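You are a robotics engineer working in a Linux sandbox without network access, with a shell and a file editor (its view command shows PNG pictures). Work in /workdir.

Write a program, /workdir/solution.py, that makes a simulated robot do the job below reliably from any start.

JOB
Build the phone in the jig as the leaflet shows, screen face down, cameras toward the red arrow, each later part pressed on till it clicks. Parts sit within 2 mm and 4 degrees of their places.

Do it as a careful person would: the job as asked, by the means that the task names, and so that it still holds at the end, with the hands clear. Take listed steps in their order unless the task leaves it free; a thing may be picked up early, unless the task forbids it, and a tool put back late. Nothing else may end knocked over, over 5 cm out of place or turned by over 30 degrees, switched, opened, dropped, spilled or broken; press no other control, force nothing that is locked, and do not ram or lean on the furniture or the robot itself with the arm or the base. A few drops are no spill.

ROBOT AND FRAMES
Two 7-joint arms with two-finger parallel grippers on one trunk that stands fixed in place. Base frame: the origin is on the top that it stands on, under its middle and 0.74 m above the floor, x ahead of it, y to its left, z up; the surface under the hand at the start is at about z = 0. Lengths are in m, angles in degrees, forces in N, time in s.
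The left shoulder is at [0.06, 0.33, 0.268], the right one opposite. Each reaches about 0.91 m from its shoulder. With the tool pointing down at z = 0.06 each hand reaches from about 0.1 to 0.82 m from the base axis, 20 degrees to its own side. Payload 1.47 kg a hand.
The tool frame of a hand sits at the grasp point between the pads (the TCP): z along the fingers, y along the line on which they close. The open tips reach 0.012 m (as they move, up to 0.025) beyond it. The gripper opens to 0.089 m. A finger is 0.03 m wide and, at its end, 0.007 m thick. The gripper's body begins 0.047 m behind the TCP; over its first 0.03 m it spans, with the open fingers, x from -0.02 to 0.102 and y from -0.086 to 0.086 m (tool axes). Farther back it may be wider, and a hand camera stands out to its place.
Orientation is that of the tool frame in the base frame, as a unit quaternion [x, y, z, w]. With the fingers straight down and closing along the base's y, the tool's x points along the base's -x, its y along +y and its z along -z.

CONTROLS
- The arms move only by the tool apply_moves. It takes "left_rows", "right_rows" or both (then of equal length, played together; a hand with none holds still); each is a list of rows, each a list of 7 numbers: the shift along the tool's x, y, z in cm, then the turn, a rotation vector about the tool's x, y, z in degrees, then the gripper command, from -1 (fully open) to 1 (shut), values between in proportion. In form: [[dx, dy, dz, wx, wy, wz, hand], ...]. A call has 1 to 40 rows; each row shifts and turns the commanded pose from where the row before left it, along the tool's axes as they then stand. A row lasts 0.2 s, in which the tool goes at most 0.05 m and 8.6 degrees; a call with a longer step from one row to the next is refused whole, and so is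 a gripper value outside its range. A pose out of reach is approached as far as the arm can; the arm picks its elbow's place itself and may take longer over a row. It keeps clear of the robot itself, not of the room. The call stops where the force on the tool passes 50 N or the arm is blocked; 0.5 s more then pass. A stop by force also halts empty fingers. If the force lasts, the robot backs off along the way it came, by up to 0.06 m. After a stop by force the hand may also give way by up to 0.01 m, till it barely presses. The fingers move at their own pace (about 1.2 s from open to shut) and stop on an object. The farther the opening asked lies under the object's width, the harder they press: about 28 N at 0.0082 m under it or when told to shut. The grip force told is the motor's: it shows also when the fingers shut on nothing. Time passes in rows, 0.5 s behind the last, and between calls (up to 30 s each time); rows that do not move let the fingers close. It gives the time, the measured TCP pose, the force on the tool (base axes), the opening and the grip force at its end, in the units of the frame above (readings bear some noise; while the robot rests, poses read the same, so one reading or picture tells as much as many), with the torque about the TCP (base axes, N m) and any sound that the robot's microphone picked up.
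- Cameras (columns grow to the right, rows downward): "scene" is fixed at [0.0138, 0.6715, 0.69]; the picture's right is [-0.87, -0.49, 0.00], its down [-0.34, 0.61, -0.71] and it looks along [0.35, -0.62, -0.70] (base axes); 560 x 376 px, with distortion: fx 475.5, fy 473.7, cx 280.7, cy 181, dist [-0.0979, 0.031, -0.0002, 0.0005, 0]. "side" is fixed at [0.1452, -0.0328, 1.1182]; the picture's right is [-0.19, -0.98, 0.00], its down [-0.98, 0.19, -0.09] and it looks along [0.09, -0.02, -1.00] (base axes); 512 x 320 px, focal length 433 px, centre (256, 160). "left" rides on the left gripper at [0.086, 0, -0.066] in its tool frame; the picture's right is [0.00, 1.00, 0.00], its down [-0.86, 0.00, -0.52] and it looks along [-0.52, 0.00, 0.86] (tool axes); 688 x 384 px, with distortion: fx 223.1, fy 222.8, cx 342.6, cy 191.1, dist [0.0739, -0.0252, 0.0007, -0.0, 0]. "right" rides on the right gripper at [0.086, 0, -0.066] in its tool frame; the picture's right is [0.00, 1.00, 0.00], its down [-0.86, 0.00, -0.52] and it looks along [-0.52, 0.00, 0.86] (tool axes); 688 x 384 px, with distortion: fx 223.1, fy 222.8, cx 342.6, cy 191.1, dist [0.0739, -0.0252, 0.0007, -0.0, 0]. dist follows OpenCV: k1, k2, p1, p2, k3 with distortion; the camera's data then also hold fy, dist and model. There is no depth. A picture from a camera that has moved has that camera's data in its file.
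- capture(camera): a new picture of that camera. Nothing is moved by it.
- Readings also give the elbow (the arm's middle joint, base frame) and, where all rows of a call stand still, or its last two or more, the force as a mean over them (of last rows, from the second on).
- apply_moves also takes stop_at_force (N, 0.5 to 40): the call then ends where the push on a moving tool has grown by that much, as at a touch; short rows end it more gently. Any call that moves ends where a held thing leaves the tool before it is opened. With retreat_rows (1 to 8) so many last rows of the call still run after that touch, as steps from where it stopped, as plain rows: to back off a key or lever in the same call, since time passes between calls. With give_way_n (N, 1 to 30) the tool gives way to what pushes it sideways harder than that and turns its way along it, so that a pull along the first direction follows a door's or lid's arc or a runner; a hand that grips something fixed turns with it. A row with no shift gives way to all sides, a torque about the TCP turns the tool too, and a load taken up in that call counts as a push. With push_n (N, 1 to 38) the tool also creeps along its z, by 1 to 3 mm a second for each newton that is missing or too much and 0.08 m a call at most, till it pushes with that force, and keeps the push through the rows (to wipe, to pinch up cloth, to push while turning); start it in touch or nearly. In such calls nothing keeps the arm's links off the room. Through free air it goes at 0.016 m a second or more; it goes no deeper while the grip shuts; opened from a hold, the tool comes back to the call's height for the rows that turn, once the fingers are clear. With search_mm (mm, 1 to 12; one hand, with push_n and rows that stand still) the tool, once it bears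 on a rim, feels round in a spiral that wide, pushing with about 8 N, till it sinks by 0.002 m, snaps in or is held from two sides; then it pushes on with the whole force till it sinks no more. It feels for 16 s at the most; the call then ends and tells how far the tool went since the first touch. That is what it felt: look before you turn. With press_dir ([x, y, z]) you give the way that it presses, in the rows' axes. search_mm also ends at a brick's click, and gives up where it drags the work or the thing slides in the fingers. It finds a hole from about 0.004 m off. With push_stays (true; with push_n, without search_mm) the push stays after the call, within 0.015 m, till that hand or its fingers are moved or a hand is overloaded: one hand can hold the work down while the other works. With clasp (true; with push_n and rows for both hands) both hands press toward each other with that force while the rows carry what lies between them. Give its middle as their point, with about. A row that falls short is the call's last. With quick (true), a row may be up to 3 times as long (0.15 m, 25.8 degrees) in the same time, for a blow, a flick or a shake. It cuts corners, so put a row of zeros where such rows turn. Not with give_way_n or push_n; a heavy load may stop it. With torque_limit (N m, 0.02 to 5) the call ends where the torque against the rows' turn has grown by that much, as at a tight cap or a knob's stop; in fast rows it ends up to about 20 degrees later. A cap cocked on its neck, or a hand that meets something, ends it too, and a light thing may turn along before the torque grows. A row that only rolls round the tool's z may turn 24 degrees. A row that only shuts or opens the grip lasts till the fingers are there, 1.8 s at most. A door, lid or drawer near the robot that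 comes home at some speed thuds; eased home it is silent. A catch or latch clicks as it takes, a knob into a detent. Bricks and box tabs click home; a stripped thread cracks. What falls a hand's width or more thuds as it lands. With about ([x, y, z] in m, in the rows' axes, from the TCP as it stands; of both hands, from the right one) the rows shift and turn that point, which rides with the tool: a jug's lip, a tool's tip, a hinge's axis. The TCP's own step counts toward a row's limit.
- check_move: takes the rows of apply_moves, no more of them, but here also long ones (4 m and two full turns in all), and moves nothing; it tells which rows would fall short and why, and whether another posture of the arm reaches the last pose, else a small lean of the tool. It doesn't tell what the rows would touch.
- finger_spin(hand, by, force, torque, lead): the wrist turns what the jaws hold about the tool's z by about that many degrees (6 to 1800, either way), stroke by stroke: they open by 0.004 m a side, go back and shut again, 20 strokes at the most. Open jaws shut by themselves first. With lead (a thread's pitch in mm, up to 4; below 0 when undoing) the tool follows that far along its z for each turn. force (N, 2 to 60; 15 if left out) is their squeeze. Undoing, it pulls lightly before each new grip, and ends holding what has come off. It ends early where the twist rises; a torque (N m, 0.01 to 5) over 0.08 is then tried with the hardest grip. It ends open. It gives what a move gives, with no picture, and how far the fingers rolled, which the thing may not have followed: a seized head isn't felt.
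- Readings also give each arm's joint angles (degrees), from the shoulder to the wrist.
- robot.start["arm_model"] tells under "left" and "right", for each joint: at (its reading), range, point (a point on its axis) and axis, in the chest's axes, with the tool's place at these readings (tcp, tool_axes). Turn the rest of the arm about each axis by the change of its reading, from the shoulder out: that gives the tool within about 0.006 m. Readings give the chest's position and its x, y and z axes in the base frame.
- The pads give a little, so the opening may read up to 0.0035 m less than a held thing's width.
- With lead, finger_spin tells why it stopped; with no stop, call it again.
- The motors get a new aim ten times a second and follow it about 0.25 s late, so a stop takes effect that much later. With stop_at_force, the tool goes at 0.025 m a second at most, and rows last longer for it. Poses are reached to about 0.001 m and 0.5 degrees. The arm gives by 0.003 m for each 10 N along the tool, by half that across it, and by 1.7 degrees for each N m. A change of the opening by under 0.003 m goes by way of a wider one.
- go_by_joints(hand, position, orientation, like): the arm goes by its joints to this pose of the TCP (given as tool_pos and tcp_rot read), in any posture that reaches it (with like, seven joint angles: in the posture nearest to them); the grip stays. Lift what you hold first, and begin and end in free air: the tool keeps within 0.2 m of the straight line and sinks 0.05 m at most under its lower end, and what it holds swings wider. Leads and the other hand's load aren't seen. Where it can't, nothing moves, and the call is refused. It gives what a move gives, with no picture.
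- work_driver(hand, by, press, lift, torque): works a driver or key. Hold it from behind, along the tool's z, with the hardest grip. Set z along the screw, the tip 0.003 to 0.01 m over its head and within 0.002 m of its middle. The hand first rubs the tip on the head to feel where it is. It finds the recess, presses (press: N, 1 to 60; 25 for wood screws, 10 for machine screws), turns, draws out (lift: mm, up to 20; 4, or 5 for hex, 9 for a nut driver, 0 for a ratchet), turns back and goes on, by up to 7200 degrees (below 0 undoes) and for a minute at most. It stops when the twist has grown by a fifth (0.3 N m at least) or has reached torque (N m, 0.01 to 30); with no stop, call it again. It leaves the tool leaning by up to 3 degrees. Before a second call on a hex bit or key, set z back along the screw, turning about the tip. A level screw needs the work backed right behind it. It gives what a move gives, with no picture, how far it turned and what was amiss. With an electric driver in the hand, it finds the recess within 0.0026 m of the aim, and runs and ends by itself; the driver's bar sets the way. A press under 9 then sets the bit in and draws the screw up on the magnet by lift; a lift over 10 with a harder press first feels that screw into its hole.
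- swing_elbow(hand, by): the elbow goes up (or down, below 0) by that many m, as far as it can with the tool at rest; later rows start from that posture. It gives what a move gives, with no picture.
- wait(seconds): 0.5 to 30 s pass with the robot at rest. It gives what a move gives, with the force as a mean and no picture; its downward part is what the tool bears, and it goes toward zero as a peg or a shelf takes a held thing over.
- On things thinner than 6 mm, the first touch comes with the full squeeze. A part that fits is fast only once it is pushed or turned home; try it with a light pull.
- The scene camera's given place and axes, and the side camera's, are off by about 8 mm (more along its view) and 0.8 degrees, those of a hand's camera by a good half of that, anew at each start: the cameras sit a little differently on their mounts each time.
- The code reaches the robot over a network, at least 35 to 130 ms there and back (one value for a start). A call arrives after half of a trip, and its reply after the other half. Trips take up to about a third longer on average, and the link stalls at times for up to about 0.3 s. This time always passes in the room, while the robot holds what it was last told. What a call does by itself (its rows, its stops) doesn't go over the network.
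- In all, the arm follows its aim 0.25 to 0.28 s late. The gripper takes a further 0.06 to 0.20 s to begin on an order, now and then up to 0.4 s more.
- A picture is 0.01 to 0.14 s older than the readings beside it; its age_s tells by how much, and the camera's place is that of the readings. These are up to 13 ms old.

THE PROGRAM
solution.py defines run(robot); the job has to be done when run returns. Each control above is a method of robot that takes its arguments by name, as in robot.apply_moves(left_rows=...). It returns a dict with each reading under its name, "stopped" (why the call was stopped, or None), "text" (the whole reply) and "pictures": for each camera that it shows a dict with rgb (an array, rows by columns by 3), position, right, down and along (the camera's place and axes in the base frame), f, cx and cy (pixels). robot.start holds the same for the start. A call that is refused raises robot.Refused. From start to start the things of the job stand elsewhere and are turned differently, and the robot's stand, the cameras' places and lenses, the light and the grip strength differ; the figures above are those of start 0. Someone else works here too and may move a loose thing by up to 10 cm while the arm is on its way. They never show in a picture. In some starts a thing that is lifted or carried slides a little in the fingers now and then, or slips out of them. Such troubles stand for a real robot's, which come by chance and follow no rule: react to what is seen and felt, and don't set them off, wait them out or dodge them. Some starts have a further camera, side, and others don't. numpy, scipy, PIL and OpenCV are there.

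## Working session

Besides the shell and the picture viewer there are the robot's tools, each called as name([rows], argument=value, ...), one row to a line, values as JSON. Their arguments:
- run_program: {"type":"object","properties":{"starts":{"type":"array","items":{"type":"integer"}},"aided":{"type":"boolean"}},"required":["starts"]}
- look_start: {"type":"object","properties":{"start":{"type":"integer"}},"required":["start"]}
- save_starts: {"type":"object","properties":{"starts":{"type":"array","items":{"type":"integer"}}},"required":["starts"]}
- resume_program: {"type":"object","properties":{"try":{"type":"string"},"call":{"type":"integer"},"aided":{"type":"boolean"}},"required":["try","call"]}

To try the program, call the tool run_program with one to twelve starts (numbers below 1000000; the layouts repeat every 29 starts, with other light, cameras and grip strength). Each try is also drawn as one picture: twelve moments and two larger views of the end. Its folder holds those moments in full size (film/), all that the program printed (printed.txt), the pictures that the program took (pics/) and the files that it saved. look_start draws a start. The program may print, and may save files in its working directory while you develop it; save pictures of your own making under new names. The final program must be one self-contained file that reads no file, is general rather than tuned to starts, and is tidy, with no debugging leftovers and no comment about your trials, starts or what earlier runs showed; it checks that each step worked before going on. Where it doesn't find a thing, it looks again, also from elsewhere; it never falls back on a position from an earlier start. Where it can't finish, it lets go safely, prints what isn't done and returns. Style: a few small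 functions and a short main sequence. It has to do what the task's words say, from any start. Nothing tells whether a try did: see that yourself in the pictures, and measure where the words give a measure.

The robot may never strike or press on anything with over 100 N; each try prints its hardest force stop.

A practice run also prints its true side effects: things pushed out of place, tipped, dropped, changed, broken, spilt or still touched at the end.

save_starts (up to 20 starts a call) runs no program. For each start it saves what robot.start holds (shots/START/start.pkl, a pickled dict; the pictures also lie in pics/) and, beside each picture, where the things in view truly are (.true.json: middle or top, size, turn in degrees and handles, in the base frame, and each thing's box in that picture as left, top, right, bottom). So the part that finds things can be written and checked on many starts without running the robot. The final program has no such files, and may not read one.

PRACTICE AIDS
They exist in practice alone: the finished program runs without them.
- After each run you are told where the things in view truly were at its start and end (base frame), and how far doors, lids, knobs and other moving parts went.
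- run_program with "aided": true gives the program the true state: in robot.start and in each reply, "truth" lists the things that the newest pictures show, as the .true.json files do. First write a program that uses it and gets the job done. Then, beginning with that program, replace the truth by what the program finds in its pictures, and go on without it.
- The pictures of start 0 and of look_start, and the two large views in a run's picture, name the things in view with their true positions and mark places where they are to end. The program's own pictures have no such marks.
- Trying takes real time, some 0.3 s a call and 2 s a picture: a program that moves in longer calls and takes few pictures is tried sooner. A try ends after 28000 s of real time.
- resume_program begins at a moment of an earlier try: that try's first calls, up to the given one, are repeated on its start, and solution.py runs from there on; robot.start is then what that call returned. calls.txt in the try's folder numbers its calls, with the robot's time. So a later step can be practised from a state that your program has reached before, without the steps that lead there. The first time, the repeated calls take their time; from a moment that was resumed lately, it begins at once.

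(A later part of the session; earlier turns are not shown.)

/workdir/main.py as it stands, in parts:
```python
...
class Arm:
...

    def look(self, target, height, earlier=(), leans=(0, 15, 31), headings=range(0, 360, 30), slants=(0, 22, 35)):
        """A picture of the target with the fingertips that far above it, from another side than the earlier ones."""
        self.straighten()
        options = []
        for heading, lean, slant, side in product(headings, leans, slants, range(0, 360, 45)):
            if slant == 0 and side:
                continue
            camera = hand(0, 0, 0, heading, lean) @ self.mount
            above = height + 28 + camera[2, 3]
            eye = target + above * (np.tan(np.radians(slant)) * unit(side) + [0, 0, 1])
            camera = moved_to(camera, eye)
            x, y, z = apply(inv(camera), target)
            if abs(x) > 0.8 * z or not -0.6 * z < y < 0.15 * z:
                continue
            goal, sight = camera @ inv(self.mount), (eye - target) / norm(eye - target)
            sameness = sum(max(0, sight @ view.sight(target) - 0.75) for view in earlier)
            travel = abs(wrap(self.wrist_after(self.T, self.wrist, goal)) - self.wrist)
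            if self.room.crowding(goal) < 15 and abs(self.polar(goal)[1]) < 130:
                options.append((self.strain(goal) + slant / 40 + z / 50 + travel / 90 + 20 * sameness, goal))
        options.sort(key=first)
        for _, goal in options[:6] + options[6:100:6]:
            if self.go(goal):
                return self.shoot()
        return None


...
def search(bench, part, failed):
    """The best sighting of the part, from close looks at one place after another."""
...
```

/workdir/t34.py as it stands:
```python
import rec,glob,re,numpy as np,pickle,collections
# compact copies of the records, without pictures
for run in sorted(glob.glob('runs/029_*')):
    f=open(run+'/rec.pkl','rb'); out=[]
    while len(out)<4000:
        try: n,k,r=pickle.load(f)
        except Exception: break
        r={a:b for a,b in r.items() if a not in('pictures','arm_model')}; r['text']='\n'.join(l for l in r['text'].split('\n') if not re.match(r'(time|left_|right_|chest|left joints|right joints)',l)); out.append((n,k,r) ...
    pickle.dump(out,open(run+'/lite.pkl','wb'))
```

run_program(starts=[19,22,7,14,24,26], aided=true)

```text
start 19: the program ran to its end; ended at 1494 s after 1184 calls; force stops 0; side effects: none; picture: runs/032_start19/film.png
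truly, at the start (base frame, m): touch screen middle [0.202, -0.083, 0.014], turned -95.0 degrees; phone chassis middle [0.292, -0.09, 0.015], turned -95.0 degrees; headphone socket middle [0.168, 0.347, 0.016], turned -89.0 degrees; selfie camera middle [0.264, 0.286, 0.008], turned 130.0 degrees; port board middle [0.227, 0.232, 0.015], turned -89.0 degrees; loudspeaker middle [0.047, 0.416, 0.002], turned 66.0 degrees; vibration motor middle [0.322, 0.299, 0.008], turned 39.0 degrees; mainboard middle [0.193, -0.199, 0.015], turned -95.0 degrees; wide camera middle [0.44, 0.429, 0.002], turned -127.0 degrees; chip shield middle [0.283, 0.234, 0.015], turned -89.0 degrees; card reader middle [0.336, 0.351, 0.015], turned -89.0 degrees; pouch battery middle [0.282, -0.207, 0.016], turned -95.0 degrees; board cover middle [0.033, -0.16, 0.004], turned -113.0 degrees; speaker cover middle [0.079, 0.109, 0.003], turned -169.0 degrees; back shell middle [0.455, -0.259, 0.006], turned -129.0 degrees; camera bezel middle [0.337, 0.293, 0.015], turned -89.0 degrees
truly, at the end (base frame, m): touch screen middle [0.193, -0.088, 0.014], turned -92.0 degrees; phone chassis middle [0.292, -0.09, 0.015], turned -95.0 degrees; headphone socket middle [0.168, 0.347, 0.016], turned -89.0 degrees; selfie camera middle [0.264, 0.286, 0.008], turned 130.0 degrees; port board middle [0.227, 0.232, 0.015], turned -89.0 degrees; loudspeaker middle [0.019, 0.62, 0.002], turned 135.0 degrees; vibration motor middle [0.367, 0.107, 0.002], turned -46.0 degrees; mainboard middle [0.252, -0.427, 0.002], turned -173.0 degrees; wide camera middle [0.44, 0.429, 0.002], turned -127.0 degrees; chip shield middle [0.535, 0.475, 0.002], turned -45.0 degrees; card reader middle [0.336, 0.351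, 0.015], turned -89.0 degrees; pouch battery middle [0.283, -0.204, 0.016], turned -95.0 degrees; board cover middle [0.033, -0.16, 0.004], turned -113.0 degrees; speaker cover middle [0.079, 0.109, 0.003], turned -169.0 degrees; back shell middle [0.455, -0.259, 0.006], turned -129.0 degrees; camera bezel middle [0.338, 0.293, 0.015], turned -89.0 degrees
{'check_move': (462, 515), 'apply_moves': (485, 893), 'go_by_joints': (49, 53), 'capture': (162, 195)} cpu 199 robot time 1493.8

start 22: the program ran to its end; ended at 1733 s after 1060 calls; force stops 0; side effects: none; picture: runs/032_start22/film.png
truly, at the start (base frame, m): touch screen middle [0.251, -0.167, 0.014], turned -91.0 degrees; phone chassis middle [0.341, -0.169, 0.015], turned -91.0 degrees; headphone socket middle [0.199, 0.266, 0.016], turned -80.0 degrees; earpiece middle [0.393, 0.161, 0.008], turned 145.0 degrees; selfie camera middle [0.485, 0.393, 0.002], turned -107.0 degrees; port board middle [0.274, 0.161, 0.015], turned -80.0 degrees; loudspeaker middle [0.206, 0.172, 0.008], turned 23.0 degrees; vibration motor middle [0.333, 0.021, 0.016], turned -22.0 degrees; mainboard middle [0.248, -0.284, 0.015], turned -91.0 degrees; wide camera middle [0.438, 0.091, 0.002], turned -128.0 degrees; zoom camera middle [0.134, 0.263, 0.002], turned -159.0 degrees; chip shield middle [0.329, 0.17, 0.015], turned -80.0 degrees; card reader middle [0.365, 0.294, 0.015], turned -80.0 degrees; pouch battery middle [0.338, -0.286, 0.016], turned -91.0 degrees; board cover middle [0.384, -0.412, 0.004], turned 136.0 degrees; speaker cover middle [0.624, 0.307, 0.003], turned -114.0 degrees
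truly, at the end (base frame, m): touch screen middle [0.251, -0.166, 0.014], turned -91.0 degrees; phone chassis middle [0.341, -0.169, 0.015], turned -91.0 degrees; headphone socket middle [0.199, 0.266, 0.016], turned -80.0 degrees; earpiece middle [0.393, 0.161, 0.008], turned 145.0 degrees; selfie camera middle [0.485, 0.393, 0.002], turned -107.0 degrees; loudspeaker middle [0.277, -0.157, 0.022], turned -131.0 degrees; vibration motor middle [0.225, 0.046, 0.002], turned -79.0 degrees; mainboard middle [0.248, -0.284, 0.015], turned -91.0 degrees; wide camera middle [0.438, 0.091, 0.002], turned -128.0 degrees; zoom camera middle [0.178, 0.025, 0.002], turned -90.0 degrees; chip shield middle [0.329, 0.17, 0.015], turned -80.0 degrees; card reader middle [0.339, 0.334, 0.002], turned -61.0 degrees; pouch battery middle [0.338, -0.286, 0.016], turned -91.0 degrees; board cover middle [0.384, -0.412, 0.004], turned 136.0 degrees; speaker cover middle [0.475, 0.316, 0.003], turned 135.0 degrees; back shell middle [0.601, -0.329, 0.006], turned -86.0 degrees
{'apply_moves': (478, 952), 'go_by_joints': (47, 59), 'check_move': (302, 194), 'capture': (233, 277)} cpu 307 robot time 1732.7

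start 7: the program ran to its end; ended at 1004 s after 654 calls; force stops 0; side effects: none; picture: runs/032_start7/film.png
truly, at the start (base frame, m): touch screen middle [0.259, -0.183, 0.014], turned -74.0 degrees; phone chassis middle [0.345, -0.158, 0.015], turned -74.0 degrees; headphone socket middle [0.27, 0.36, 0.016], turned -110.0 degrees; earpiece middle [0.308, 0.012, 0.016], turned -71.0 degrees; selfie camera middle [0.476, 0.246, 0.002], turned -31.0 degrees; port board middle [0.282, 0.231, 0.015], turned -110.0 degrees; loudspeaker middle [0.407, 0.043, 0.002], turned 98.0 degrees; mainboard middle [0.292, -0.295, 0.015], turned -74.0 degrees; wide camera middle [0.426, 0.083, 0.002], turned -105.0 degrees; zoom camera middle [0.473, 0.069, 0.002], turned -81.0 degrees; chip shield middle [0.335, 0.212, 0.015], turned -110.0 degrees; card reader middle [0.428, 0.301, 0.015], turned -110.0 degrees; pouch battery middle [0.378, -0.27, 0.016], turned -74.0 degrees; board cover middle [0.514, -0.282, 0.007], turned 61.0 degrees; speaker cover middle [0.18, 0.022, 0.003], turned -104.0 degrees; back shell middle [0.44, -0.101, 0.011], turned -71.0 degrees
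truly, at the end (base frame, m): touch screen middle [0.259, -0.183, 0.014], turned -74.0 degrees; phone chassis middle [0.345, -0.158, 0.015], turned -74.0 degrees; headphone socket middle [0.27, 0.36, 0.016], turned -110.0 degrees; earpiece middle [0.226, -0.045, 0.002], turned -91.0 degrees; port board middle [0.282, 0.231, 0.015], turned -110.0 degrees; loudspeaker middle [0.407, 0.043, 0.002], turned 98.0 degrees; mainboard middle [0.374, -0.438, 0.002], turned 90.0 degrees; wide camera middle [0.123, 0.145, 0.002], turned -89.0 degrees; chip shield middle [0.351, 0.293, 0.008], turned -97.0 degrees; card reader middle [0.428, 0.301, 0.015], turned -110.0 degrees; pouch battery middle [0.323, -0.422, 0.003], turned 81.0 degrees; board cover middle [0.209, -0.135, 0.01], turned 166.0 degrees; speaker cover middle [0.18, 0.022, 0.003], turned -104.0 degrees; back shell middle [0.44, -0.101, 0.011], turned -71.0 degrees; camera bezel middle [0.181, 0.075, 0.002], turned 25.0 degrees; small parts board middle [0.337, 0.273, 0.007], turned -110.0 degrees
{'apply_moves': (317, 612), 'go_by_joints': (18, 21), 'check_move': (187, 116), 'capture': (132, 157)} cpu 149 robot time 1004.3

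start 14: the program ran to its end; ended at 1728 s after 1080 calls; force stops 0; side effects: none; picture: runs/032_start14/film.png
truly, at the start (base frame, m): touch screen middle [0.244, -0.161, 0.014], turned -64.0 degrees; phone chassis middle [0.325, -0.122, 0.015], turned -64.0 degrees; headphone socket middle [0.265, 0.407, 0.016], turned -90.0 degrees; earpiece middle [0.056, 0.41, 0.002], turned -156.0 degrees; port board middle [0.32, 0.291, 0.015], turned -90.0 degrees; loudspeaker middle [0.498, 0.363, 0.007], turned 88.0 degrees; vibration motor middle [0.202, 0.198, 0.002], turned 4.0 degrees; mainboard middle [0.296, -0.266, 0.015], turned -64.0 degrees; wide camera middle [0.302, 0.466, 0.002], turned 114.0 degrees; zoom camera middle [0.45, 0.238, 0.002], turned -64.0 degrees; chip shield middle [0.376, 0.291, 0.015], turned -90.0 degrees; card reader middle [0.433, 0.406, 0.015], turned -90.0 degrees; pouch battery middle [0.377, -0.227, 0.016], turned -64.0 degrees; board cover middle [0.468, -0.221, 0.007], turned 40.0 degrees; speaker cover middle [0.372, 0.42, 0.01], turned -100.0 degrees; back shell middle [0.447, 0.16, 0.006], turned 169.0 degrees
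truly, at the end (base frame, m): touch screen middle [0.244, -0.161, 0.014], turned -64.0 degrees; phone chassis middle [0.325, -0.122, 0.015], turned -64.0 degrees; headphone socket middle [0.265, 0.407, 0.016], turned -90.0 degrees; selfie camera middle [0.178, 0.056, 0.002], turned -25.0 degrees; port board middle [0.377, 0.141, 0.002], turned -73.0 degrees; loudspeaker middle [0.151, 0.057, 0.002], turned 23.0 degrees; mainboard middle [0.296, -0.266, 0.015], turned -64.0 degrees; wide camera middle [0.302, 0.466, 0.002], turned 114.0 degrees; zoom camera middle [0.45, 0.238, 0.002], turned -64.0 degrees; chip shield middle [0.376, 0.29, 0.015], turned -90.0 degrees; card reader middle [0.122, 0.555, 0.002], turned 91.0 degrees; pouch battery middle [0.377, -0.227, 0.016], turned -64.0 degrees; board cover middle [0.468, -0.221, 0.007], turned 40.0 degrees; speaker cover middle [0.089, 0.129, 0.003], turned 0.0 degrees; back shell middle [0.449, 0.16, 0.006], turned 169.0 degrees; camera bezel middle [0.432, 0.348, 0.015], turned -90.0 degrees
{'check_move': (366, 298), 'apply_moves': (474, 1011), 'go_by_joints': (29, 42), 'capture': (211, 247)} cpu 231 robot time 1728.0

start 24: the program ran to its end; ended at 1726 s after 1068 calls; force stops 0; side effects: none; picture: runs/032_start24/film.png
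truly, at the start (base frame, m): touch screen middle [0.213, -0.07, 0.014], turned -102.0 degrees; phone chassis middle [0.301, -0.09, 0.015], turned -102.0 degrees; headphone socket middle [0.298, 0.472, 0.016], turned -97.0 degrees; selfie camera middle [0.334, 0.154, 0.016], turned 10.0 degrees; port board middle [0.34, 0.351, 0.015], turned -97.0 degrees; loudspeaker middle [0.497, 0.359, 0.008], turned -39.0 degrees; vibration motor middle [0.43, 0.398, 0.008], turned 108.0 degrees; mainboard middle [0.188, -0.185, 0.015], turned -102.0 degrees; wide camera middle [0.343, 0.305, 0.002], turned -96.0 degrees; zoom camera middle [0.442, 0.149, 0.002], turned 148.0 degrees; chip shield middle [0.396, 0.344, 0.015], turned -97.0 degrees; card reader middle [0.465, 0.453, 0.015], turned -97.0 degrees; pouch battery middle [0.276, -0.204, 0.016], turned -102.0 degrees; board cover middle [0.59, -0.145, 0.004], turned -34.0 degrees; speaker cover middle [0.114, 0.401, 0.003], turned -103.0 degrees; back shell middle [0.418, 0.004, 0.009], turned 59.0 degrees
truly, at the end (base frame, m): touch screen middle [0.213, -0.07, 0.014], turned -102.0 degrees; phone chassis middle [0.301, -0.09, 0.015], turned -102.0 degrees; headphone socket middle [0.298, 0.472, 0.016], turned -97.0 degrees; earpiece middle [0.217, 0.096, 0.002], turned 68.0 degrees; selfie camera middle [0.359, 0.178, 0.01], turned -29.0 degrees; port board middle [0.34, 0.351, 0.015], turned -97.0 degrees; loudspeaker middle [0.497, 0.359, 0.008], turned -39.0 degrees; vibration motor middle [0.335, 0.397, 0.008], turned -106.0 degrees; mainboard middle [0.148, -0.07, 0.002], turned -173.0 degrees; wide camera middle [0.166, 0.21, 0.002], turned -179.0 degrees; zoom camera middle [0.103, 0.125, 0.002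], turned 89.0 degrees; chip shield middle [0.301, 0.055, 0.008], turned -179.0 degrees; card reader middle [0.465, 0.453, 0.015], turned -97.0 degrees; pouch battery middle [0.385, -0.368, 0.003], turned -90.0 degrees; board cover middle [0.25, -0.344, 0.004], turned -135.0 degrees; speaker cover middle [0.185, 0.6, 0.003], turned -90.0 degrees
{'check_move': (296, 181), 'apply_moves': (528, 1025), 'go_by_joints': (40, 38), 'capture': (204, 240)} cpu 294 robot time 1725.9

start 26: the program ran to its end; ended at 1562 s after 1090 calls; force stops 0; side effects: none; picture: runs/032_start26/film.png
truly, at the start (base frame, m): touch screen middle [0.29, -0.168, 0.014], turned -88.0 degrees; phone chassis middle [0.38, -0.164, 0.015], turned -88.0 degrees; headphone socket middle [0.242, 0.278, 0.016], turned -85.0 degrees; earpiece middle [0.502, 0.094, 0.002], turned 105.0 degrees; selfie camera middle [0.425, 0.176, 0.008], turned 80.0 degrees; port board middle [0.307, 0.167, 0.015], turned -85.0 degrees; loudspeaker middle [0.557, 0.264, 0.002], turned 101.0 degrees; vibration motor middle [0.217, 0.329, 0.005], turned 119.0 degrees; mainboard middle [0.295, -0.284, 0.015], turned -88.0 degrees; wide camera middle [0.418, 0.051, 0.002], turned 101.0 degrees; zoom camera middle [0.435, 0.092, 0.002], turned -139.0 degrees; chip shield middle [0.363, 0.171, 0.015], turned -85.0 degrees; card reader middle [0.409, 0.291, 0.015], turned -85.0 degrees; pouch battery middle [0.385, -0.281, 0.016], turned -88.0 degrees; board cover middle [0.156, -0.204, 0.004], turned -69.0 degrees; speaker cover middle [0.157, 0.335, 0.003], turned 89.0 degrees
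truly, at the end (base frame, m): touch screen middle [0.29, -0.168, 0.014], turned -88.0 degrees; phone chassis middle [0.38, -0.164, 0.015], turned -88.0 degrees; port board middle [0.307, 0.167, 0.015], turned -85.0 degrees; loudspeaker middle [0.557, 0.264, 0.002], turned 101.0 degrees; vibration motor middle [0.154, 0.015, 0.005], turned 89.0 degrees; mainboard middle [0.295, -0.284, 0.015], turned -88.0 degrees; chip shield middle [0.363, 0.171, 0.015], turned -85.0 degrees; card reader middle [0.141, 0.536, 0.002], turned 180.0 degrees; pouch battery middle [0.385, -0.281, 0.016], turned -88.0 degrees; board cover middle [0.156, -0.204, 0.004], turned -69.0 degrees; speaker cover middle [0.366, -0.432, 0.003], turned -135.0 degrees; back shell middle [0.478, -0.124, 0.012], turned -106.0 degrees; camera bezel middle [0.11, 0.124, 0.002], turned 90.0 degrees; small parts board middle [0.34, 0.227, 0.007], turned -85.0 degrees; battery cover middle [0.313, 0.73, 0.029], turned -90.0 degrees; front shell middle [0.313, 0.73, 0.024], turned -90.0 degrees
{'apply_moves': (562, 943), 'go_by_joints': (24, 24), 'check_move': (289, 137), 'capture': (215, 243)} cpu 251 robot time 1562.1
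```

```bash
cd /workdir; cat > t55.py <<'E'
import sys,glob,re
for f in sorted(glob.glob(sys.argv[1]+'/log.txt')):
    print('##',f[5:-8]); out=''; nex=0; lastT=''
    for l in open(f):
        w=l.split()
        if len(w)<2: continue
        t=re.search(r' t(\d+) z',l)
        if w[1]=='examined': nex+=1; lastT='t'+t.group(1) if t else 't?'; continue
        pre='(%dx %s) '%(nex,lastT) if nex else ''
        add=None
        if w[1]=='plan': m=re.search(r'(left|right) (\S+) lean (\S+) (\S+)',l); add='%s%s/%.0f'%(m.group(1)[0],m.group(3),float(m.group(4)))
        if w[1]=='TROUBLE': add='!'+' '.join(w[3:6])
        if w[1]=='DROPPED': out='@%s DROP '%w[0].split('/')[0] if '!' not in out else out+'@%s DROP '%w[0].split('/')[0]; nex=0
        if w[1]=='survey': add='SURVEY'
        if w[1]=='CLAIM': add='CLAIM[%s %s %s]'%(w[-5],w[-3],w[-1])
        if add: out+=pre+add+' '; nex=0
        if w[1] in('==','GAVE','FAILED'): print(' ',out+pre,w[0].split('/')[0],' '.join(w[1:7])) if w[2]!='saved' else 0; out=''; nex=0
E
python t55.py 'runs/032_*'
```

```text
## 032_start14
  (1x t0) l68/0 !part is no (7x t0) !grip was found (7x t0) !grip was found (2x t0) !grip was found (2x t0) !grip was found (2x t0) !grip was found (7x t0) !grip was found  407 GAVE UP the earpiece could not
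  @427 DROP (3x t180) l62/-97 !grip missed (2x t180) r62/-97 !part was lost (2x t180) l62/-97 (2x t180) l62/-97 (3x t180) l62/-97 !part was lost (3x t180) l30/0 !grip missed (2x t180) r45/0  763 GAVE UP the speaker cover could
  (1x t0) l30/0 !grip missed (1x t0) l30/0 @816 DROP (3x t180) l62/-91 !part was lost (3x t180) l62/-79 (2x t90) l3/57 (1x t0) CLAIM[0.74 0 -0.79]  922 == righted card reader
  @943 DROP (3x t0) CLAIM[0.30 0 0.18]  961 == righted port board
  @1063 DROP (2x t0) CLAIM[0.48 0 0.17]  1080 == righted loudspeaker
## 032_start19
  (1x t0) !grip was found (1x t0) r45/0 !part was lost (2x t0) r45/0 (1x t0) CLAIM[1.05 0 -178.70]  492 == moved earpiece
  (1x t0) l68/0 (1x t0) CLAIM[0.67 0 -0.31]  526 == moved loudspeaker
  (2x t0) l18/0 !fingers met something (1x t0) l18/0 !fingers met something (1x t0) l18/0 @587 DROP (2x t0) CLAIM[0.66 0 65.84]  615 == righted vibration motor
  @639 DROP (3x t180) r62/-95 !part was lost (2x t0) CLAIM[0.27 0 0.20]  699 == righted mainboard
  @727 DROP (2x t180) CLAIM[1.12 180 0.33] (1x t180) l30/0 (1x t180) l30/0 (1x t180) l62/-82 (2x t90) l3/57 (1x t0) CLAIM[0.81 0 179.95]  865 == righted chip shield
  @889 DROP (2x t0) r62/-97 !fingers met something (4x t0) r62/-97 !fingers met something (1x t0) r62/-97 !grip missed (1x t0) r62/-97 !grip missed (1x t0) r31/0 !grip missed (1x t0) r31/0 !grip missed (1x t0) r31/0 !grip missed  1157 GAVE UP the pouch battery could
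## 032_start22
  (1x t0) r45/0 !hand did not (1x t0) r60/0 (1x t0) CLAIM[0.84 0 90.38]  267 == moved zoom camera
  (1x t0) l45/0 (1x t0) CLAIM[0.44 0 -0.05]  304 == moved speaker cover
  @326 DROP (2x t0) CLAIM[0.66 0 -179.93]  341 == righted card reader
  (1x t0) l30/0 !grip missed (1x t0) l18/0 @382 DROP (4x t169) l62/-90 (2x t180) l62/-90 (2x t180) l62/-90 (2x t90) l3/57 (1x t0) CLAIM[0.46 0 0.50]  572 == righted port board
  @601 DROP (20x t90) r3/57 !fingers met something (20x t90) SURVEY (17x t90) CLAIM[433.16 90 -129.16]  1060 == righted loudspeaker
## 032_start24
  (1x t0) l60/0 (1x t0) CLAIM[0.65 0 179.70]  208 == moved speaker cover
  @228 DROP (3x t180) l30/0 (2x t180) l62/-79 (2x t90) l3/57 (1x t0) CLAIM[0.40 0 -88.88]  329 == righted zoom camera
  (2x t180) l62/-82 !fingers met something (2x t180) l30/0 @372 DROP (3x t180) r62/-82 (2x t90) r31/0 (2x t90) r3/57 (1x t0) CLAIM[0.58 0 -179.91]  501 == righted wide camera
  @526 DROP (3x t0) CLAIM[1.47 0 126.78]  544 == righted vibration motor
  @568 DROP (2x t0) CLAIM[0.24 0 -0.20]  577 == righted mainboard
  @598 DROP (2x t0) CLAIM[0.48 0 -179.58]  616 == righted chip shield
  @640 DROP (3x t180) r62/-97 (9x t90) r3/57 (1x t0) CLAIM[0.31 0 0.14]  798 == righted pouch battery
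  @820 DROP (2x t180) r62/-97 !part was lost (3x t180) r62/-97 (3x t180) r30/0 !grip missed (2x t180) r30/0 !grip missed (2x t180) r62/-97 !grip missed (2x t180) r45/0 !grip missed (2x t180) r31/0  1067 GAVE UP the board cover could
## 032_start26
  (11x t90) l45/0 (2x t90) l31/0 (2x t90) l45/0 (3x t90) SURVEY (11x t90) CLAIM[315.12 90 -103.63]  596 == moved vibration motor
  @619 DROP (3x t90) l3/57 (1x t0) CLAIM[1.15 0 0.34]  667 == righted camera bezel
  @695 DROP (2x t180) l62/-97 !part was lost (3x t173) r62/-97 !grip missed (2x t173) r30/0 !grip missed (2x t173) r45/0 !grip missed (2x t173) r30/0 (2x t180) r62/-90 (1x t0) CLAIM[0.68 0 179.89]  889 == righted speaker cover
  @918 DROP (3x t180) l62/-91 (2x t90) l3/57 (2x t180) l62/-91 (2x t180) l62/-91 (2x t90) l3/57 (1x t0) CLAIM[1.08 0 179.55]  1090 == righted card reader
## 032_start7
  (1x t0) l45/0 !grip missed (1x t0) l30/0 (1x t0) CLAIM[0.63 0 -118.26]  249 == moved vibration motor
  @271 DROP (3x t180) l62/-82 (2x t90) l3/57 (1x t0) CLAIM[0.71 0 90.05]  341 == righted wide camera
  @360 DROP (2x t0) CLAIM[0.45 0 -97.95]  375 == righted vibration motor
  @403 DROP (3x t180) r45/0 (2x t180) r62/-95 (1x t0) CLAIM[0.27 0 0.11]  473 == righted mainboard
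  @502 DROP (3x t0) CLAIM[1.30 0 179.89]  549 == righted chip shield
  @572 DROP (2x t0) CLAIM[0.61 0 0.21]  590 == righted pouch battery
  @610 DROP (2x t20) CLAIM[0.55 20 0.22]  627 == righted board cover
  @648 DROP (1x t0) CLAIM[285.90 0 135.43]  654 == righted camera bezel
```

```bash
cd /workdir; sed -i 's/029/032/' t34.py; python t34.py >/dev/null 2>&1; lg(){ awk -F/ -v a=$2 -v b=$3 '$1>=a && $1<=b' runs/032_start$1/log.txt | grep -v -E 'straight' | sed 's/examined/ex/; s/headings/h/' | cut -c1-$4; }; lg 14 430 640 128; echo; lg 24 822 930 128; lg 7 650 660 130
```

```text
433/93 ex speaker cover 2 0.00 [215.0 67.8 12.3] -0.00 0.00 True T[216 164   3] y-86.0 t180 z[0 6]
436/94 near [[[216.3 159.9] 2.54]]
445/96 ex speaker cover 2 1.03 [215.7 163.6 2.9] -86.50 180.00 True T[216 164   3] y-86.0 t180 z[0 6]
448/97 ex speaker cover 3 0.97 [215.8 163.7 2.8] -86.54 180.00 True T[216 164   3] y-86.0 t180 z[0 6]
450/97 plan speaker cover left 3.32 lean 62 -97 0 h 3.46 135.00 False 0 crowd 0
454/98 before grip 0.92 1.29 [215.8 163.7 2.8] T[216 164   3] y-86.0 t180 z[0 6]
458/98 gripped [-0.3 -0.9 2.8] 16.60 0.00
459/98 TROUBLE the grip missed
468/100 ex speaker cover 2 1.07 [215.2 163.8 3.4] -86.48 180.00 True T[216 164   3] y-86.0 t180 z[0 6]
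471/101 ex speaker cover 3 1.00 [215.3 164.0 3.2] -86.43 179.99 True T[216 164   3] y-86.0 t180 z[0 6]
477/101 plan speaker cover right 6.03 lean 62 -97 0 h -176.43 180.00 False 0 crowd 0
481/102 before grip 0.94 1.34 [215.3 163.9 3.3] T[216 164   3] y-86.0 t180 z[0 6]
486/102 gripped [1.5 -0.5 -0.4] 18.40 5.60
489/102 carry True 18.00 4.30 False
489/102 TROUBLE the part was lost on the way
503/104 ex speaker cover 2 0.32 [65.5 128.8 2.8] -90.40 180.00 True T[ 56 129   3] y-90.0 t180 z[0 6]
506/105 ex speaker cover 3 0.68 [56.3 129.1 2.5] -90.26 180.00 True T[ 56 129   3] y-90.0 t180 z[0 6]
508/105 plan speaker cover left 3.35 lean 62 -97 0 h -0.26 135.00 False 0 crowd 0
511/106 before grip 0.94 1.10 [56.3 129.0 2.6] T[ 56 129   3] y-90.0 t180 z[0 6]
517/106 gripped [-0.7 -0.2 0.1] 18.40 5.00
522/106 set down [1.1 -0.6 0.4]
531/108 ex speaker cover 2 0.42 [66.9 155.4 1.8] 44.77 13.18 True T[ 66 155   3] y45.0 t180 z[0 6]
534/109 ex speaker cover 3 0.74 [66.0 155.4 2.0] -135.30 179.99 True T[ 66 155   3] y45.0 t180 z[0 6]
538/109 plan speaker cover left 3.27 lean 62 -97 0 h -45.30 135.00 False 0 crowd 0
541/110 before grip 0.93 1.10 [66.0 155.4 2.0] T[ 66 155   3] y45.0 t180 z[0 6]
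546/110 gripped [-1.6 0.9 1.0] 18.30 3.80
552/110 set down [0.9 -0.2 -0.2]
561/112 ex speaker cover 2 0.04 [65.9 155.4 -2.9] 44.89 0.00 True T[ 66 155   3] y-135.0 t180 z[0 6]
564/113 near []
569/114 near []
580/115 near []
587/116 near []
590/117 near []
593/118 near []
596/119 near []
601/120 near []
606/121 near []
615/123 ex speaker cover 2 0.70 [66.2 154.7 2.6] -135.12 180.00 False T[ 66 155   3] y-135.0 t180 z[0 6]
620/124 ex speaker cover 3 0.71 [66.4 154.8 2.8] -135.16 180.00 False T[ 66 155   3] y-135.0 t180 z[0 6]
625/124 plan speaker cover left 9.36 lean 62 -97 0 h -45.16 135.00 False 1 crowd 0
629/125 before grip 0.95 1.11 [66.3 154.7 2.8] T[ 66 155   3] y-135.0 t180 z[0 6]
635/125 gripped [-0.2 0.3 0.1] 18.40 5.70
639/125 carry True 17.90 5.10 False
639/125 TROUBLE the part was lost on the way

828/163 ex board cover 2 0.27 [339.0 -239.3 3.7] 168.65 0.00 True T[ 339 -239   10] y-12.0 t180 z[ 6 13]
831/164 ex board cover 3 0.52 [339.2 -238.5 9.3] 168.43 180.00 True T[ 339 -239   10] y-12.0 t180 z[ 6 13]
833/164 plan board cover right 4.40 lean 62 -97 0 h 78.43 90.00 False 0 crowd 0
837/165 before grip 0.63 0.65 [339.1 -238.6 9.5] T[ 339 -239   10] y-12.0 t180 z[ 6 13]
841/165 gripped [-0.2 0.2 -0.2] 43.70 5.90
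844/165 carry True 42.90 4.60 False
844/165 TROUBLE the part was lost on the way
855/167 ex board cover 2 0.03 [249.8 -310.1 -2.2] -178.91 0.00 True T[ 250 -311    4] y0.0 t180 z[0 7]
858/168 near [[[249.2 -307.1] 2.66]]
866/170 ex board cover 2 1.03 [250.0 -311.1 3.2] -179.38 180.00 True T[ 250 -311    4] y0.0 t180 z[0 7]
869/171 ex board cover 3 0.94 [250.0 -311.2 3.2] -179.44 179.99 True T[ 250 -311    4] y0.0 t180 z[0 7]
873/171 plan board cover right 3.35 lean 62 -97 0 h -89.44 90.00 False 0 crowd 0
876/172 before grip 0.84 1.18 [250.1 -311.2 3.2] T[ 250 -311    4] y0.0 t180 z[0 7]
882/172 gripped [0.2 -0.2 0.2] 43.50 5.50
888/172 set down [0.2 -0.3 0.3]
896/174 ex board cover 2 0.03 [249.8 -310.0 -2.4] 0.98 0.00 True T[ 250 -310    4] y-180.0 t180 z[0 7]
899/175 near []
904/176 near []
909/177 near []
912/178 near []
915/179 near []
918/180 near []
923/181 near []
926/182 near []
654/132 ex camera bezel 2 1.17 [180.4 74.5 1.8] 25.43 0.00 True T[408 247  15] y-110.0 t0 z[13 17]
654/132 CLAIM camera bezel off 285.90 tilt 0 yaw 135.43
654/132 == righted camera bezel
```

```bash
cd /workdir; cat > lg.sh <<'E'
#!/bin/bash
awk -F/ -v a=$2 -v b=$3 '$1>=a && $1<=b' runs/$1/log.txt | grep -v -E 'straight|near \[\]' | sed 's/examined/ex/; s/headings/h/; s/vibration //' | cut -c1-${4:-125}
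E
chmod +x lg.sh; ./lg.sh 032_start19 889 935; ./lg.sh 032_start22 601 660;  ./lg.sh 032_start26 270 400; ./lg.sh 032_start14 160 215
```

```text
889/114 DROPPED pouch battery [282.4 -208.1 62.1]
901/116 ex pouch battery 2 0.11 [229.2 4.0 24.9] 90.50 85.72 True T[ 283 -204   16] y-95.0 t0 z[13 19]
601/107 DROPPED loudspeaker [241.4 -124.8 105.2]
609/109 ex loudspeaker 2 0.22 [231.0 -182.2 6.3] -0.98 90.00 True T[ 278 -158   22] y-131.0 t90 z[16 29]
612/110 ex loudspeaker 3 0.37 [237.6 -182.3 13.3] 178.69 180.00 True T[ 278 -158   22] y-131.0 t90 z[16 29]
612/110 rival touch screen 0.71 True
615/111 near [[[286.9 -158.2] 2.92]]
621/113 ex loudspeaker 2 0.55 [277.6 -157.8 22.3] 43.35 90.00 True T[ 278 -158   22] y-131.0 t90 z[16 29]
624/114 ex loudspeaker 3 0.47 [277.7 -158.0 21.4] 29.98 90.00 True T[ 278 -158   22] y-131.0 t90 z[16 29]
624/114 rival touch screen 0.74 True
640/117 near [[[285.8 -167.6] 2.15]]
272/64 near [[[156.5 12.1] 4.05]]
275/65 near [[[154.0 12.6] 3.72]]
283/67 near [[[162.1 18.8] 3.66]]
297/71 plan motor left 9.99 lean 31 0 0 h 3.68 -0.00 False 0 crowd 0
301/72 before grip 0.77 0.40 [154.4 15.9 4.6] T[154  16   5] y93.0 t90 z[-2 11]
307/72 gripped [0.1 -0.4 -0.3] 8.80 18.30
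312/72 set down [0.9 -0.3 -0.1]
322/74 ex motor 2 0.30 [156.4 15.4 2.9] 0.19 89.36 True T[156  15   5] y89.0 t90 z[-2 11]
328/75 ex motor 3 0.30 [155.9 14.9 4.8] 179.00 90.00 True T[156  15   5] y89.0 t90 z[-2 11]
367/85 plan motor left 10.39 lean 45 0 0 h -1.00 -0.00 False 0 crowd 0
371/86 before grip 0.63 0.24 [155.9 14.9 4.8] T[156  15   5] y89.0 t90 z[-2 11]
379/86 gripped [-0.8 0.2 0.1] 9.10 19.70
384/86 set down [-0.5 0.1 0.0]
395/88 ex motor 2 0.33 [154.8 15.7 3.0] -0.64 90.10 True T[154  15   5] y89.0 t90 z[-2 11]
398/89 ex motor 3 0.31 [154.5 15.0 4.6] 178.67 90.00 True T[154  15   5] y89.0 t90 z[-2 11]
165/41 ex earpiece 2 0.20 [37.5 391.7 24.5] 113.25 90.00 True T[  6 343   2] y-156.0 t0 z[0 4]
168/42 ex earpiece 3 0.33 [31.8 384.5 6.6] -63.95 90.00 True T[  6 343   2] y-156.0 t0 z[0 4]
183/47 ex earpiece 2 0.02 [340.1 65.5 14.1] 90.30 90.00 False T[  6 343   2] y-156.0 t0 z[0 4]
190/49 ex earpiece 2 0.17 [-26.3 333.9 8.7] -11.69 180.00 False T[  6 343   2] y-156.0 t0 z[0 4]
193/50 ex earpiece 3 0.20 [-14.9 326.2 23.4] -91.48 90.00 False T[  6 343   2] y-156.0 t0 z[0 4]
199/52 ex earpiece 2 0.42 [11.3 330.9 29.1] 2.41 90.00 False T[  6 343   2] y-156.0 t0 z[0 4]
203/53 ex earpiece 3 0.41 [11.8 327.0 33.9] -179.65 96.20 False T[  6 343   2] y-156.0 t0 z[0 4]
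209/53 TROUBLE no grip was found for the earpiece
```

```bash
cd /workdir && cat src/e_bench.py
```

```text
# ---------------------------------------------------------------- the bench

SURE, FAIR, LEAST = 0.43, 0.28, 0.17  # scores of a sighting
KNOWN = 0.9  # the score of a place where something is known to lie
MAP_CELL = 5
MAP = plane(pose(330, 40), (250, 140), MAP_CELL)


class Bench:
    """What is known of the work place: the jig, the free table, and where each part may lie."""

    def __init__(self, robot):
        room = Room(300)
        self.spots, self.built, self.sounds, self.free = {}, [], [], None
        self.views, self.vacated = [], []  # the first pictures of the table, and the parts taken from it since
        self.arms = [Arm(robot, side, room, self.sounds) for side in BASES]

    def nearest(self, point):
        return sorted(self.arms, key=lambda arm: norm(arm.base - point))

    def use(self, arm):
        for other in self.arms:
            if other is not arm and not other.parked:
                other.park()
        return arm

    def look(self, point, height, *earlier, **options):
        """A picture of the point by the nearer arm that can take it."""
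        for extra, arm in product((0, 40, 100), self.nearest(point)):
            if norm(arm.base - point) < 750:
                view = self.use(arm).look(np.array(point, float), height + extra, earlier, **options)
                if view:
                    return view
        raise Trouble(f'cannot look at {np.round(point)}')

    def look_round(self, point, height):
        """Three pictures of the point from different sides."""
        views = []
        for _ in range(3):
            views.append(self.look(point, height, *views, slants=(22, 35)))
        return views

    def is_open(self, points):
        """Which of the points have free air over them."""
        return self.arms[0].room.gap(points * [1, 1, 0] + [0, 0, 50]) > 12

    def seats(self, part, arm):
        return [arm.jig @ pose(*part.seat, yaw) for yaw in np.arange(part.symmetry) * 360 / part.symmetry]

    def standing(self, arm):
        """The jig and what is built in it, as (model, pose)."""
        return [(part.model, self.seats(part, arm)[0]) for part in [JIG] + self.built]

    def slack(self):
        """How many of the built parts have not been heard to latch, or have popped off again."""
        return len(self.built) - 1 - self.snaps() + self.sounds.count('pop')

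    def snaps(self):
        return self.sounds.count('snap')

    def waiting(self, but=None):
        """The other loose parts, where they most likely lie."""
        return [spots[0] for part, spots in self.spots.items() if spots and part is not but and part not in self.built]

    def expect(self, part, T, surely=False):
        """Notes where the part was last seen, or surely was."""
        self.spots[part] = [Sighting(part, T, 1)] + [spot for spot in self.spots[part] if spot.score < 1 and not surely]


def find_jig(bench):
    """Looks over the table from high up for the jig, and for what stands in the way of the arms."""
    for shift in (0, -120):
        views = [bench.look((x + shift, y, 0), 320, leans=(31,))
                 for x, y in ((450, 150), (480, 450), (300, 400), (300, -350), (480, -330), (450, -40))]
        sheets = [Sheet([view], pose(*view.T[:2, 3], 12), (900, 900), JIG.grain) for view in views]
        found = match(JIG, sheets, 1)[0]
        note('jig', found.score, found.centre, yaw_of(found.T))
        if found.score > 0.25:
            room = Room(found.centre[0] + 110, views)
            for arm in bench.arms:
                arm.room, arm.jig = room, pose(*found.centre[:2], 0, yaw_of(found.T))
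            return
    raise Trouble('the jig was not found')


def calibrate(bench, arm):
    """Fits the jig's pose and the camera's place on the hand to pictures of the jig from all round."""
    azimuth, spread, mount_spread = arm.polar(arm.jig)[1], [15, 15, 0.01, 0.01, 0.01, 5], [5, 5, 8, 0.6, 0.6, 0.6]
    views = [bench.use(arm).look(apply(arm.jig, [0, 0, 14]), 45, leans=(lean,), headings=azimuth + side + np.array([-20, 0, 20]))
             for side, lean in ((60, 45), (120, 0), (180, -10), (240, 45), (300, 0))]
    views = [view for view in views if view]
    if len(views) < 3:
        raise Trouble(f'the {arm.side} hand cannot look at the jig')
    T = match(JIG, [Sheet(views, raised(arm.jig, 14), (300, 300), JIG.grain)], 1)[0].T
    T, _ = fit(JIG.model, views, pose(*T[:2, 3], 0, yaw_of(T)), spread, ((6, 1.5, 6), (3, 1.2, 4), (2, 1, 3)), mount_spread)

    def redness(end):
        samples = [view.sample(plane(end @ pose(-81, 0, 5.9), (10, 6), 1), 1) for view in views]
        return sum(np.sum(seen * (image[..., 0] - image[..., 1])) for image, seen in samples)

    T = max((T, T @ turn(z=180)), key=redness)

    def misfit(sigma):
        arm.blur = sigma
        return sum(np.log(patch.variance) for patch in fit(JIG.model, views[:3], T, spread, ((1, 0.5, 1),))[1])

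    arm.blur = min((0.4, 0.6, 0.8, 1.1, 1.5), key=misfit)
    arm.jig, patches = fit(JIG.model, views, T, spread, ((1, 0.5, 4),), mount_spread)
    cream = np.median([patch.colours[JIG.model.shades.index(('cream', 2, True)) - 1] for patch in patches], 0) / COLOURS['cream']
    arm.cast = cream / cream.mean()
    note('calibrated', arm.side, len(views), arm.jig[:3, 3], yaw_of(arm.jig), untwist(inv(CAMERA) @ arm.mount)[:3], arm.blur, [likeness(arm.jig, p) for p in patches])


def distinct(sightings):
    """The likeliest sighting at each place."""
    spots = []
    for spot in likeliest(sightings):
        if all(spot.apart(other) > 8 + spot.part.length / 3 for other in spots):
            spots.append(spot)
    return spots


def overview(view, grain):
    return Sheet([view], pose(*view.T[:2, 3], 11, yaw_of(view.tool)), (380, 560), grain)


def survey(bench, missing=None):
    """Takes pictures till the whole table within reach is seen, and notes where the parts may lie."""
    points, views = MAP.reshape(-1, 3), []
    unseen = ((np.min([norm(points - base, axis=1) for base in BASES.values()], 0) < 610) & (points[:, 0] > 20)
              & (np.abs(points[:, 1] - 40) < 580) & bench.is_open(points)).reshape(MAP.shape[:2])
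    votes = np.zeros(unseen.shape)
    while unseen.sum() > 15 and len(views) < 22:
        own_side = (MAP[..., 1] > 0) == (bench.arms[1].parked)
        wanted = unseen * own_side if (unseen * own_side).sum() > 8 else unseen
        cell = np.unravel_index(np.argmax(blur(np.float32(wanted), 14) * wanted), unseen.shape)
        unseen &= norm(MAP - MAP[cell], axis=2) > 20
        try:
            views.append(bench.look(MAP[cell], 90, leans=(31,)))
        except Trouble:
            continue
        seen = (views[-1].sample(MAP + [0, 0, 8], 1)[1] > 0) & (norm((MAP - views[-1].T[:3, 3])[..., :2], axis=2) < 1.3 * views[-1].T[2, 3])
        votes += seen * (views[-1].sees_table(points, 1.35).reshape(seen.shape) - 0.4)
        unseen &= ~seen
    bench.free = ndimage.distance_transform_edt(np.pad(votes > 0, 1))[1:-1, 1:-1] * MAP_CELL
    bench.views = bench.views or views
    taken, seen = [], {part: [] for part in sorted(PARTS, key=lambda part: -part.length) if part not in bench.built}
    for k, grain in product(range(0, len(views), 6), {part.grain for part in seen}):
        sheets = [overview(view, grain) for view in views[k:k + 6]]
        for part in seen:
            seen[part] += match(part, sheets, 5, part.attitudes if part is missing else None) if part.grain == grain else []
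    for part in seen:
        spots = [spot for spot in distinct(seen[part]) if bench.is_open(spot.centre[None])[0]]
        for spot in spots:
            spot.score *= 0.6 if any(covers(other, spot.centre) for other in taken) else 1
        bench.spots[part] = likeliest(spots)[:10]
        taken += bench.spots[part][:int(part.length > 17)]
    note('survey', len(views), unseen.sum())


def covers(spot, points, margin=2):
    return np.all(np.abs(apply(inv(spot.T), points)[..., :2]) < spot.part.model.size[:2] / 2 + margin, axis=-1)


def overlap(points, model, T):
    return model.buries(apply(inv(T), points)).max()


def sunk(bench, found):
    """How deep the part would lie in the table, the jig or the phone."""
    foot = found.centre - [0, 0, np.abs(levelled(found.T)[0][2, :3]) @ found.part.model.size / 2]
    solids = bench.standing(found.views[0].arm) if found.part.length < 50 else []
    return max([-foot[2]] + [overlap(foot[None], *solid) for solid in solids])


def inspect(bench, spot):
    """Looks closely at a place where a part may lie."""
    part, point, known = spot.part, spot.centre, spot.score >= KNOWN
    height, side = 30 + max(0, part.length - 40) / 2, 2 * part.length + 50
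    views = [bench.look(point, height, slants=(22, 35))]
    if not known or part.length > 60:
        spots = distinct(match(part, [Sheet(views, pose(*point[:2], point[2] + 2), (side, side), 0.7 * part.grain)], 2))
        point = max(spots, key=lambda spot: spot.score - norm(spot.centre - point) / 200).centre if spots else point
    for _ in range(2):
        views = views + [bench.look(point, height, *views, slants=(22, 35))]
        found = examine(part, views, point, known or not spot.upright)
        found.score *= (1.3 if known and found.apart(spot) < 15 else 1) / (1 + max(0, sunk(bench, found) / 1.5 - 1) ** 2)
        note('examined', part.name, len(views), found.score, found.centre, yaw_of(found.T), np.degrees(np.arccos(found.T[2, 2])), known, truth=part.name)
        if found.score < 0.12 or found.score > 0.5 and found.upright and (levelled(found.T)[1] < 1 or part.length > 30):
            break
        point = found.centre
    if found.score > LEAST and (found.score < 0.55 or not found.upright) and is_something_else(bench, found):
        found.score = 0
    return found


def is_something_else(bench, found):
    """Whether what was found is only a piece of a larger part."""
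    for spot in bench.waiting():
        if spot.part.model.size[:2].prod() > found.part.model.size[:2].prod() and covers(spot, found.centre, 6):
            rival = examine(spot.part, found.views, spot.centre)
            note('rival', spot.part.name, rival.score, covers(rival, found.centre, -1))
            if covers(rival, found.centre, -1) and rival.upright and rival.score > max(SURE, 0.8 * found.score):
                return True
    return False


def novelties(bench, part, before, after):
    """The places where something has turned up between two pictures taken from the same pose."""
    grid = plane(pose(*after.T[:2, 3], 8), (440, 440), 1)
    (old, old_seen), (new, new_seen) = (view.sample(grid, 1) for view in (before, after))
    old, new, near = tones(old), tones(new), np.ones((3, 3))
    excess = np.maximum(new - cv2.dilate(old, near), 0) + np.maximum(cv2.erode(old, near) - new, 0)
    change = blur(norm(excess, axis=2) * old_seen * new_seen, 2.5)
    changed = change > 1.2
    changed[changed] = bench.is_open(grid[changed])
    for known in bench.vacated + bench.waiting(but=part) + [Sighting(SCREEN, bench.arms[0].jig, 1)] * bool(bench.built):
        changed[changed] = ~covers(known, grid[changed], 8)
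    blobs, count = ndimage.label(ndimage.binary_dilation(changed, iterations=3))
    cells = [changed & (blobs == k + 1) for k in range(count)]
    height = 5 + part.length / 5 * (part.length < 60)
    return likeliest(Sighting(part, pose(*grid[blob].mean(0)[:2], height), KNOWN + change[blob].max() / 1000)
                     for blob in cells if blob.sum() > part.length)[:3]


def places(bench, part):
    """Where to look for the part: at its likeliest place, where the table has changed round there,
    and wherever else it seems to lie."""
    spots, alike = bench.spots[part], []
    yield from spots[:1]
    near = sorted(bench.views, key=lambda view: norm((view.T[:3, 3] - spots[0].centre)[:2])) if spots else []
    for old in near[:3 if len(spots) > 1 else 10]:
        bench.use(old.arm).straighten()
        if old.arm.go(old.tool):
            view = old.arm.shoot()
            note('near', [(spot.centre[:2], (spot.score - KNOWN) * 1000) for spot in novelties(bench, part, old, view)])
            yield from novelties(bench, part, old, view)
            alike += match(part, [overview(view, part.grain)], 5, part.attitudes)
    alike = [replace(spot, score=min(spot.score + 0.1, 0.8)) for spot in distinct(alike) if spot.apart(spots[0]) < 140]
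    yield from likeliest(spots[1:] + alike)[:8]


def search(bench, part, failed):
    """The best sighting of the part, from close looks at one place after another."""
    tried, best = [], Sighting(part, pose(), 0)
    for spot in places(bench, part):
        if all(spot.apart(other) > 10 or spot.score >= KNOWN > other.score for other in tried):
            tried.append(spot)
            with suppress(Trouble):
                found = inspect(bench, spot)
                if found.score < SURE:
                    found.score *= 0.7 ** sum(norm((T[:3, 3] - found.centre)[:2]) < 25 for T in failed)
                best = likeliest([best, found])[0]
        if best.score > (SURE if len(tried) < 4 else FAIR + 0.07) or len(tried) > 11:
            break
    return best


def label_on_top(found):
    """Above 0 if the pictures show print on the part's top, or none under it."""
    middle = plane(moved_to(found.T, found.centre), (22, 22), 1)
    return sum(view.sight(found.centre) @ found.T[:3, 2] * (roughness([view], middle).mean() - 0.05) for view in found.views)


def locate(bench, part, failed=()):
    """Finds the part, if need be by looking all over the table again."""
    expected = bench.spots[part][0].T if bench.spots[part] else pose()
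    for attempt in range(3):
        if attempt:
            survey(bench, part)
        found = search(bench, part, failed)
        if found.score > (LEAST if part.length < 30 else FAIR):
            as_expected = found.T[:3, 2] @ (expected[:3, 2] + [0, 0, 0.01])
            if part.two_faced and (label_on_top(found) if part.labelled else as_expected) < 0:
                found.T = part.flipped(found.T)
            bench.expect(part, found.T)
            return found
    raise Trouble(f'the {part.name} was not found')
```

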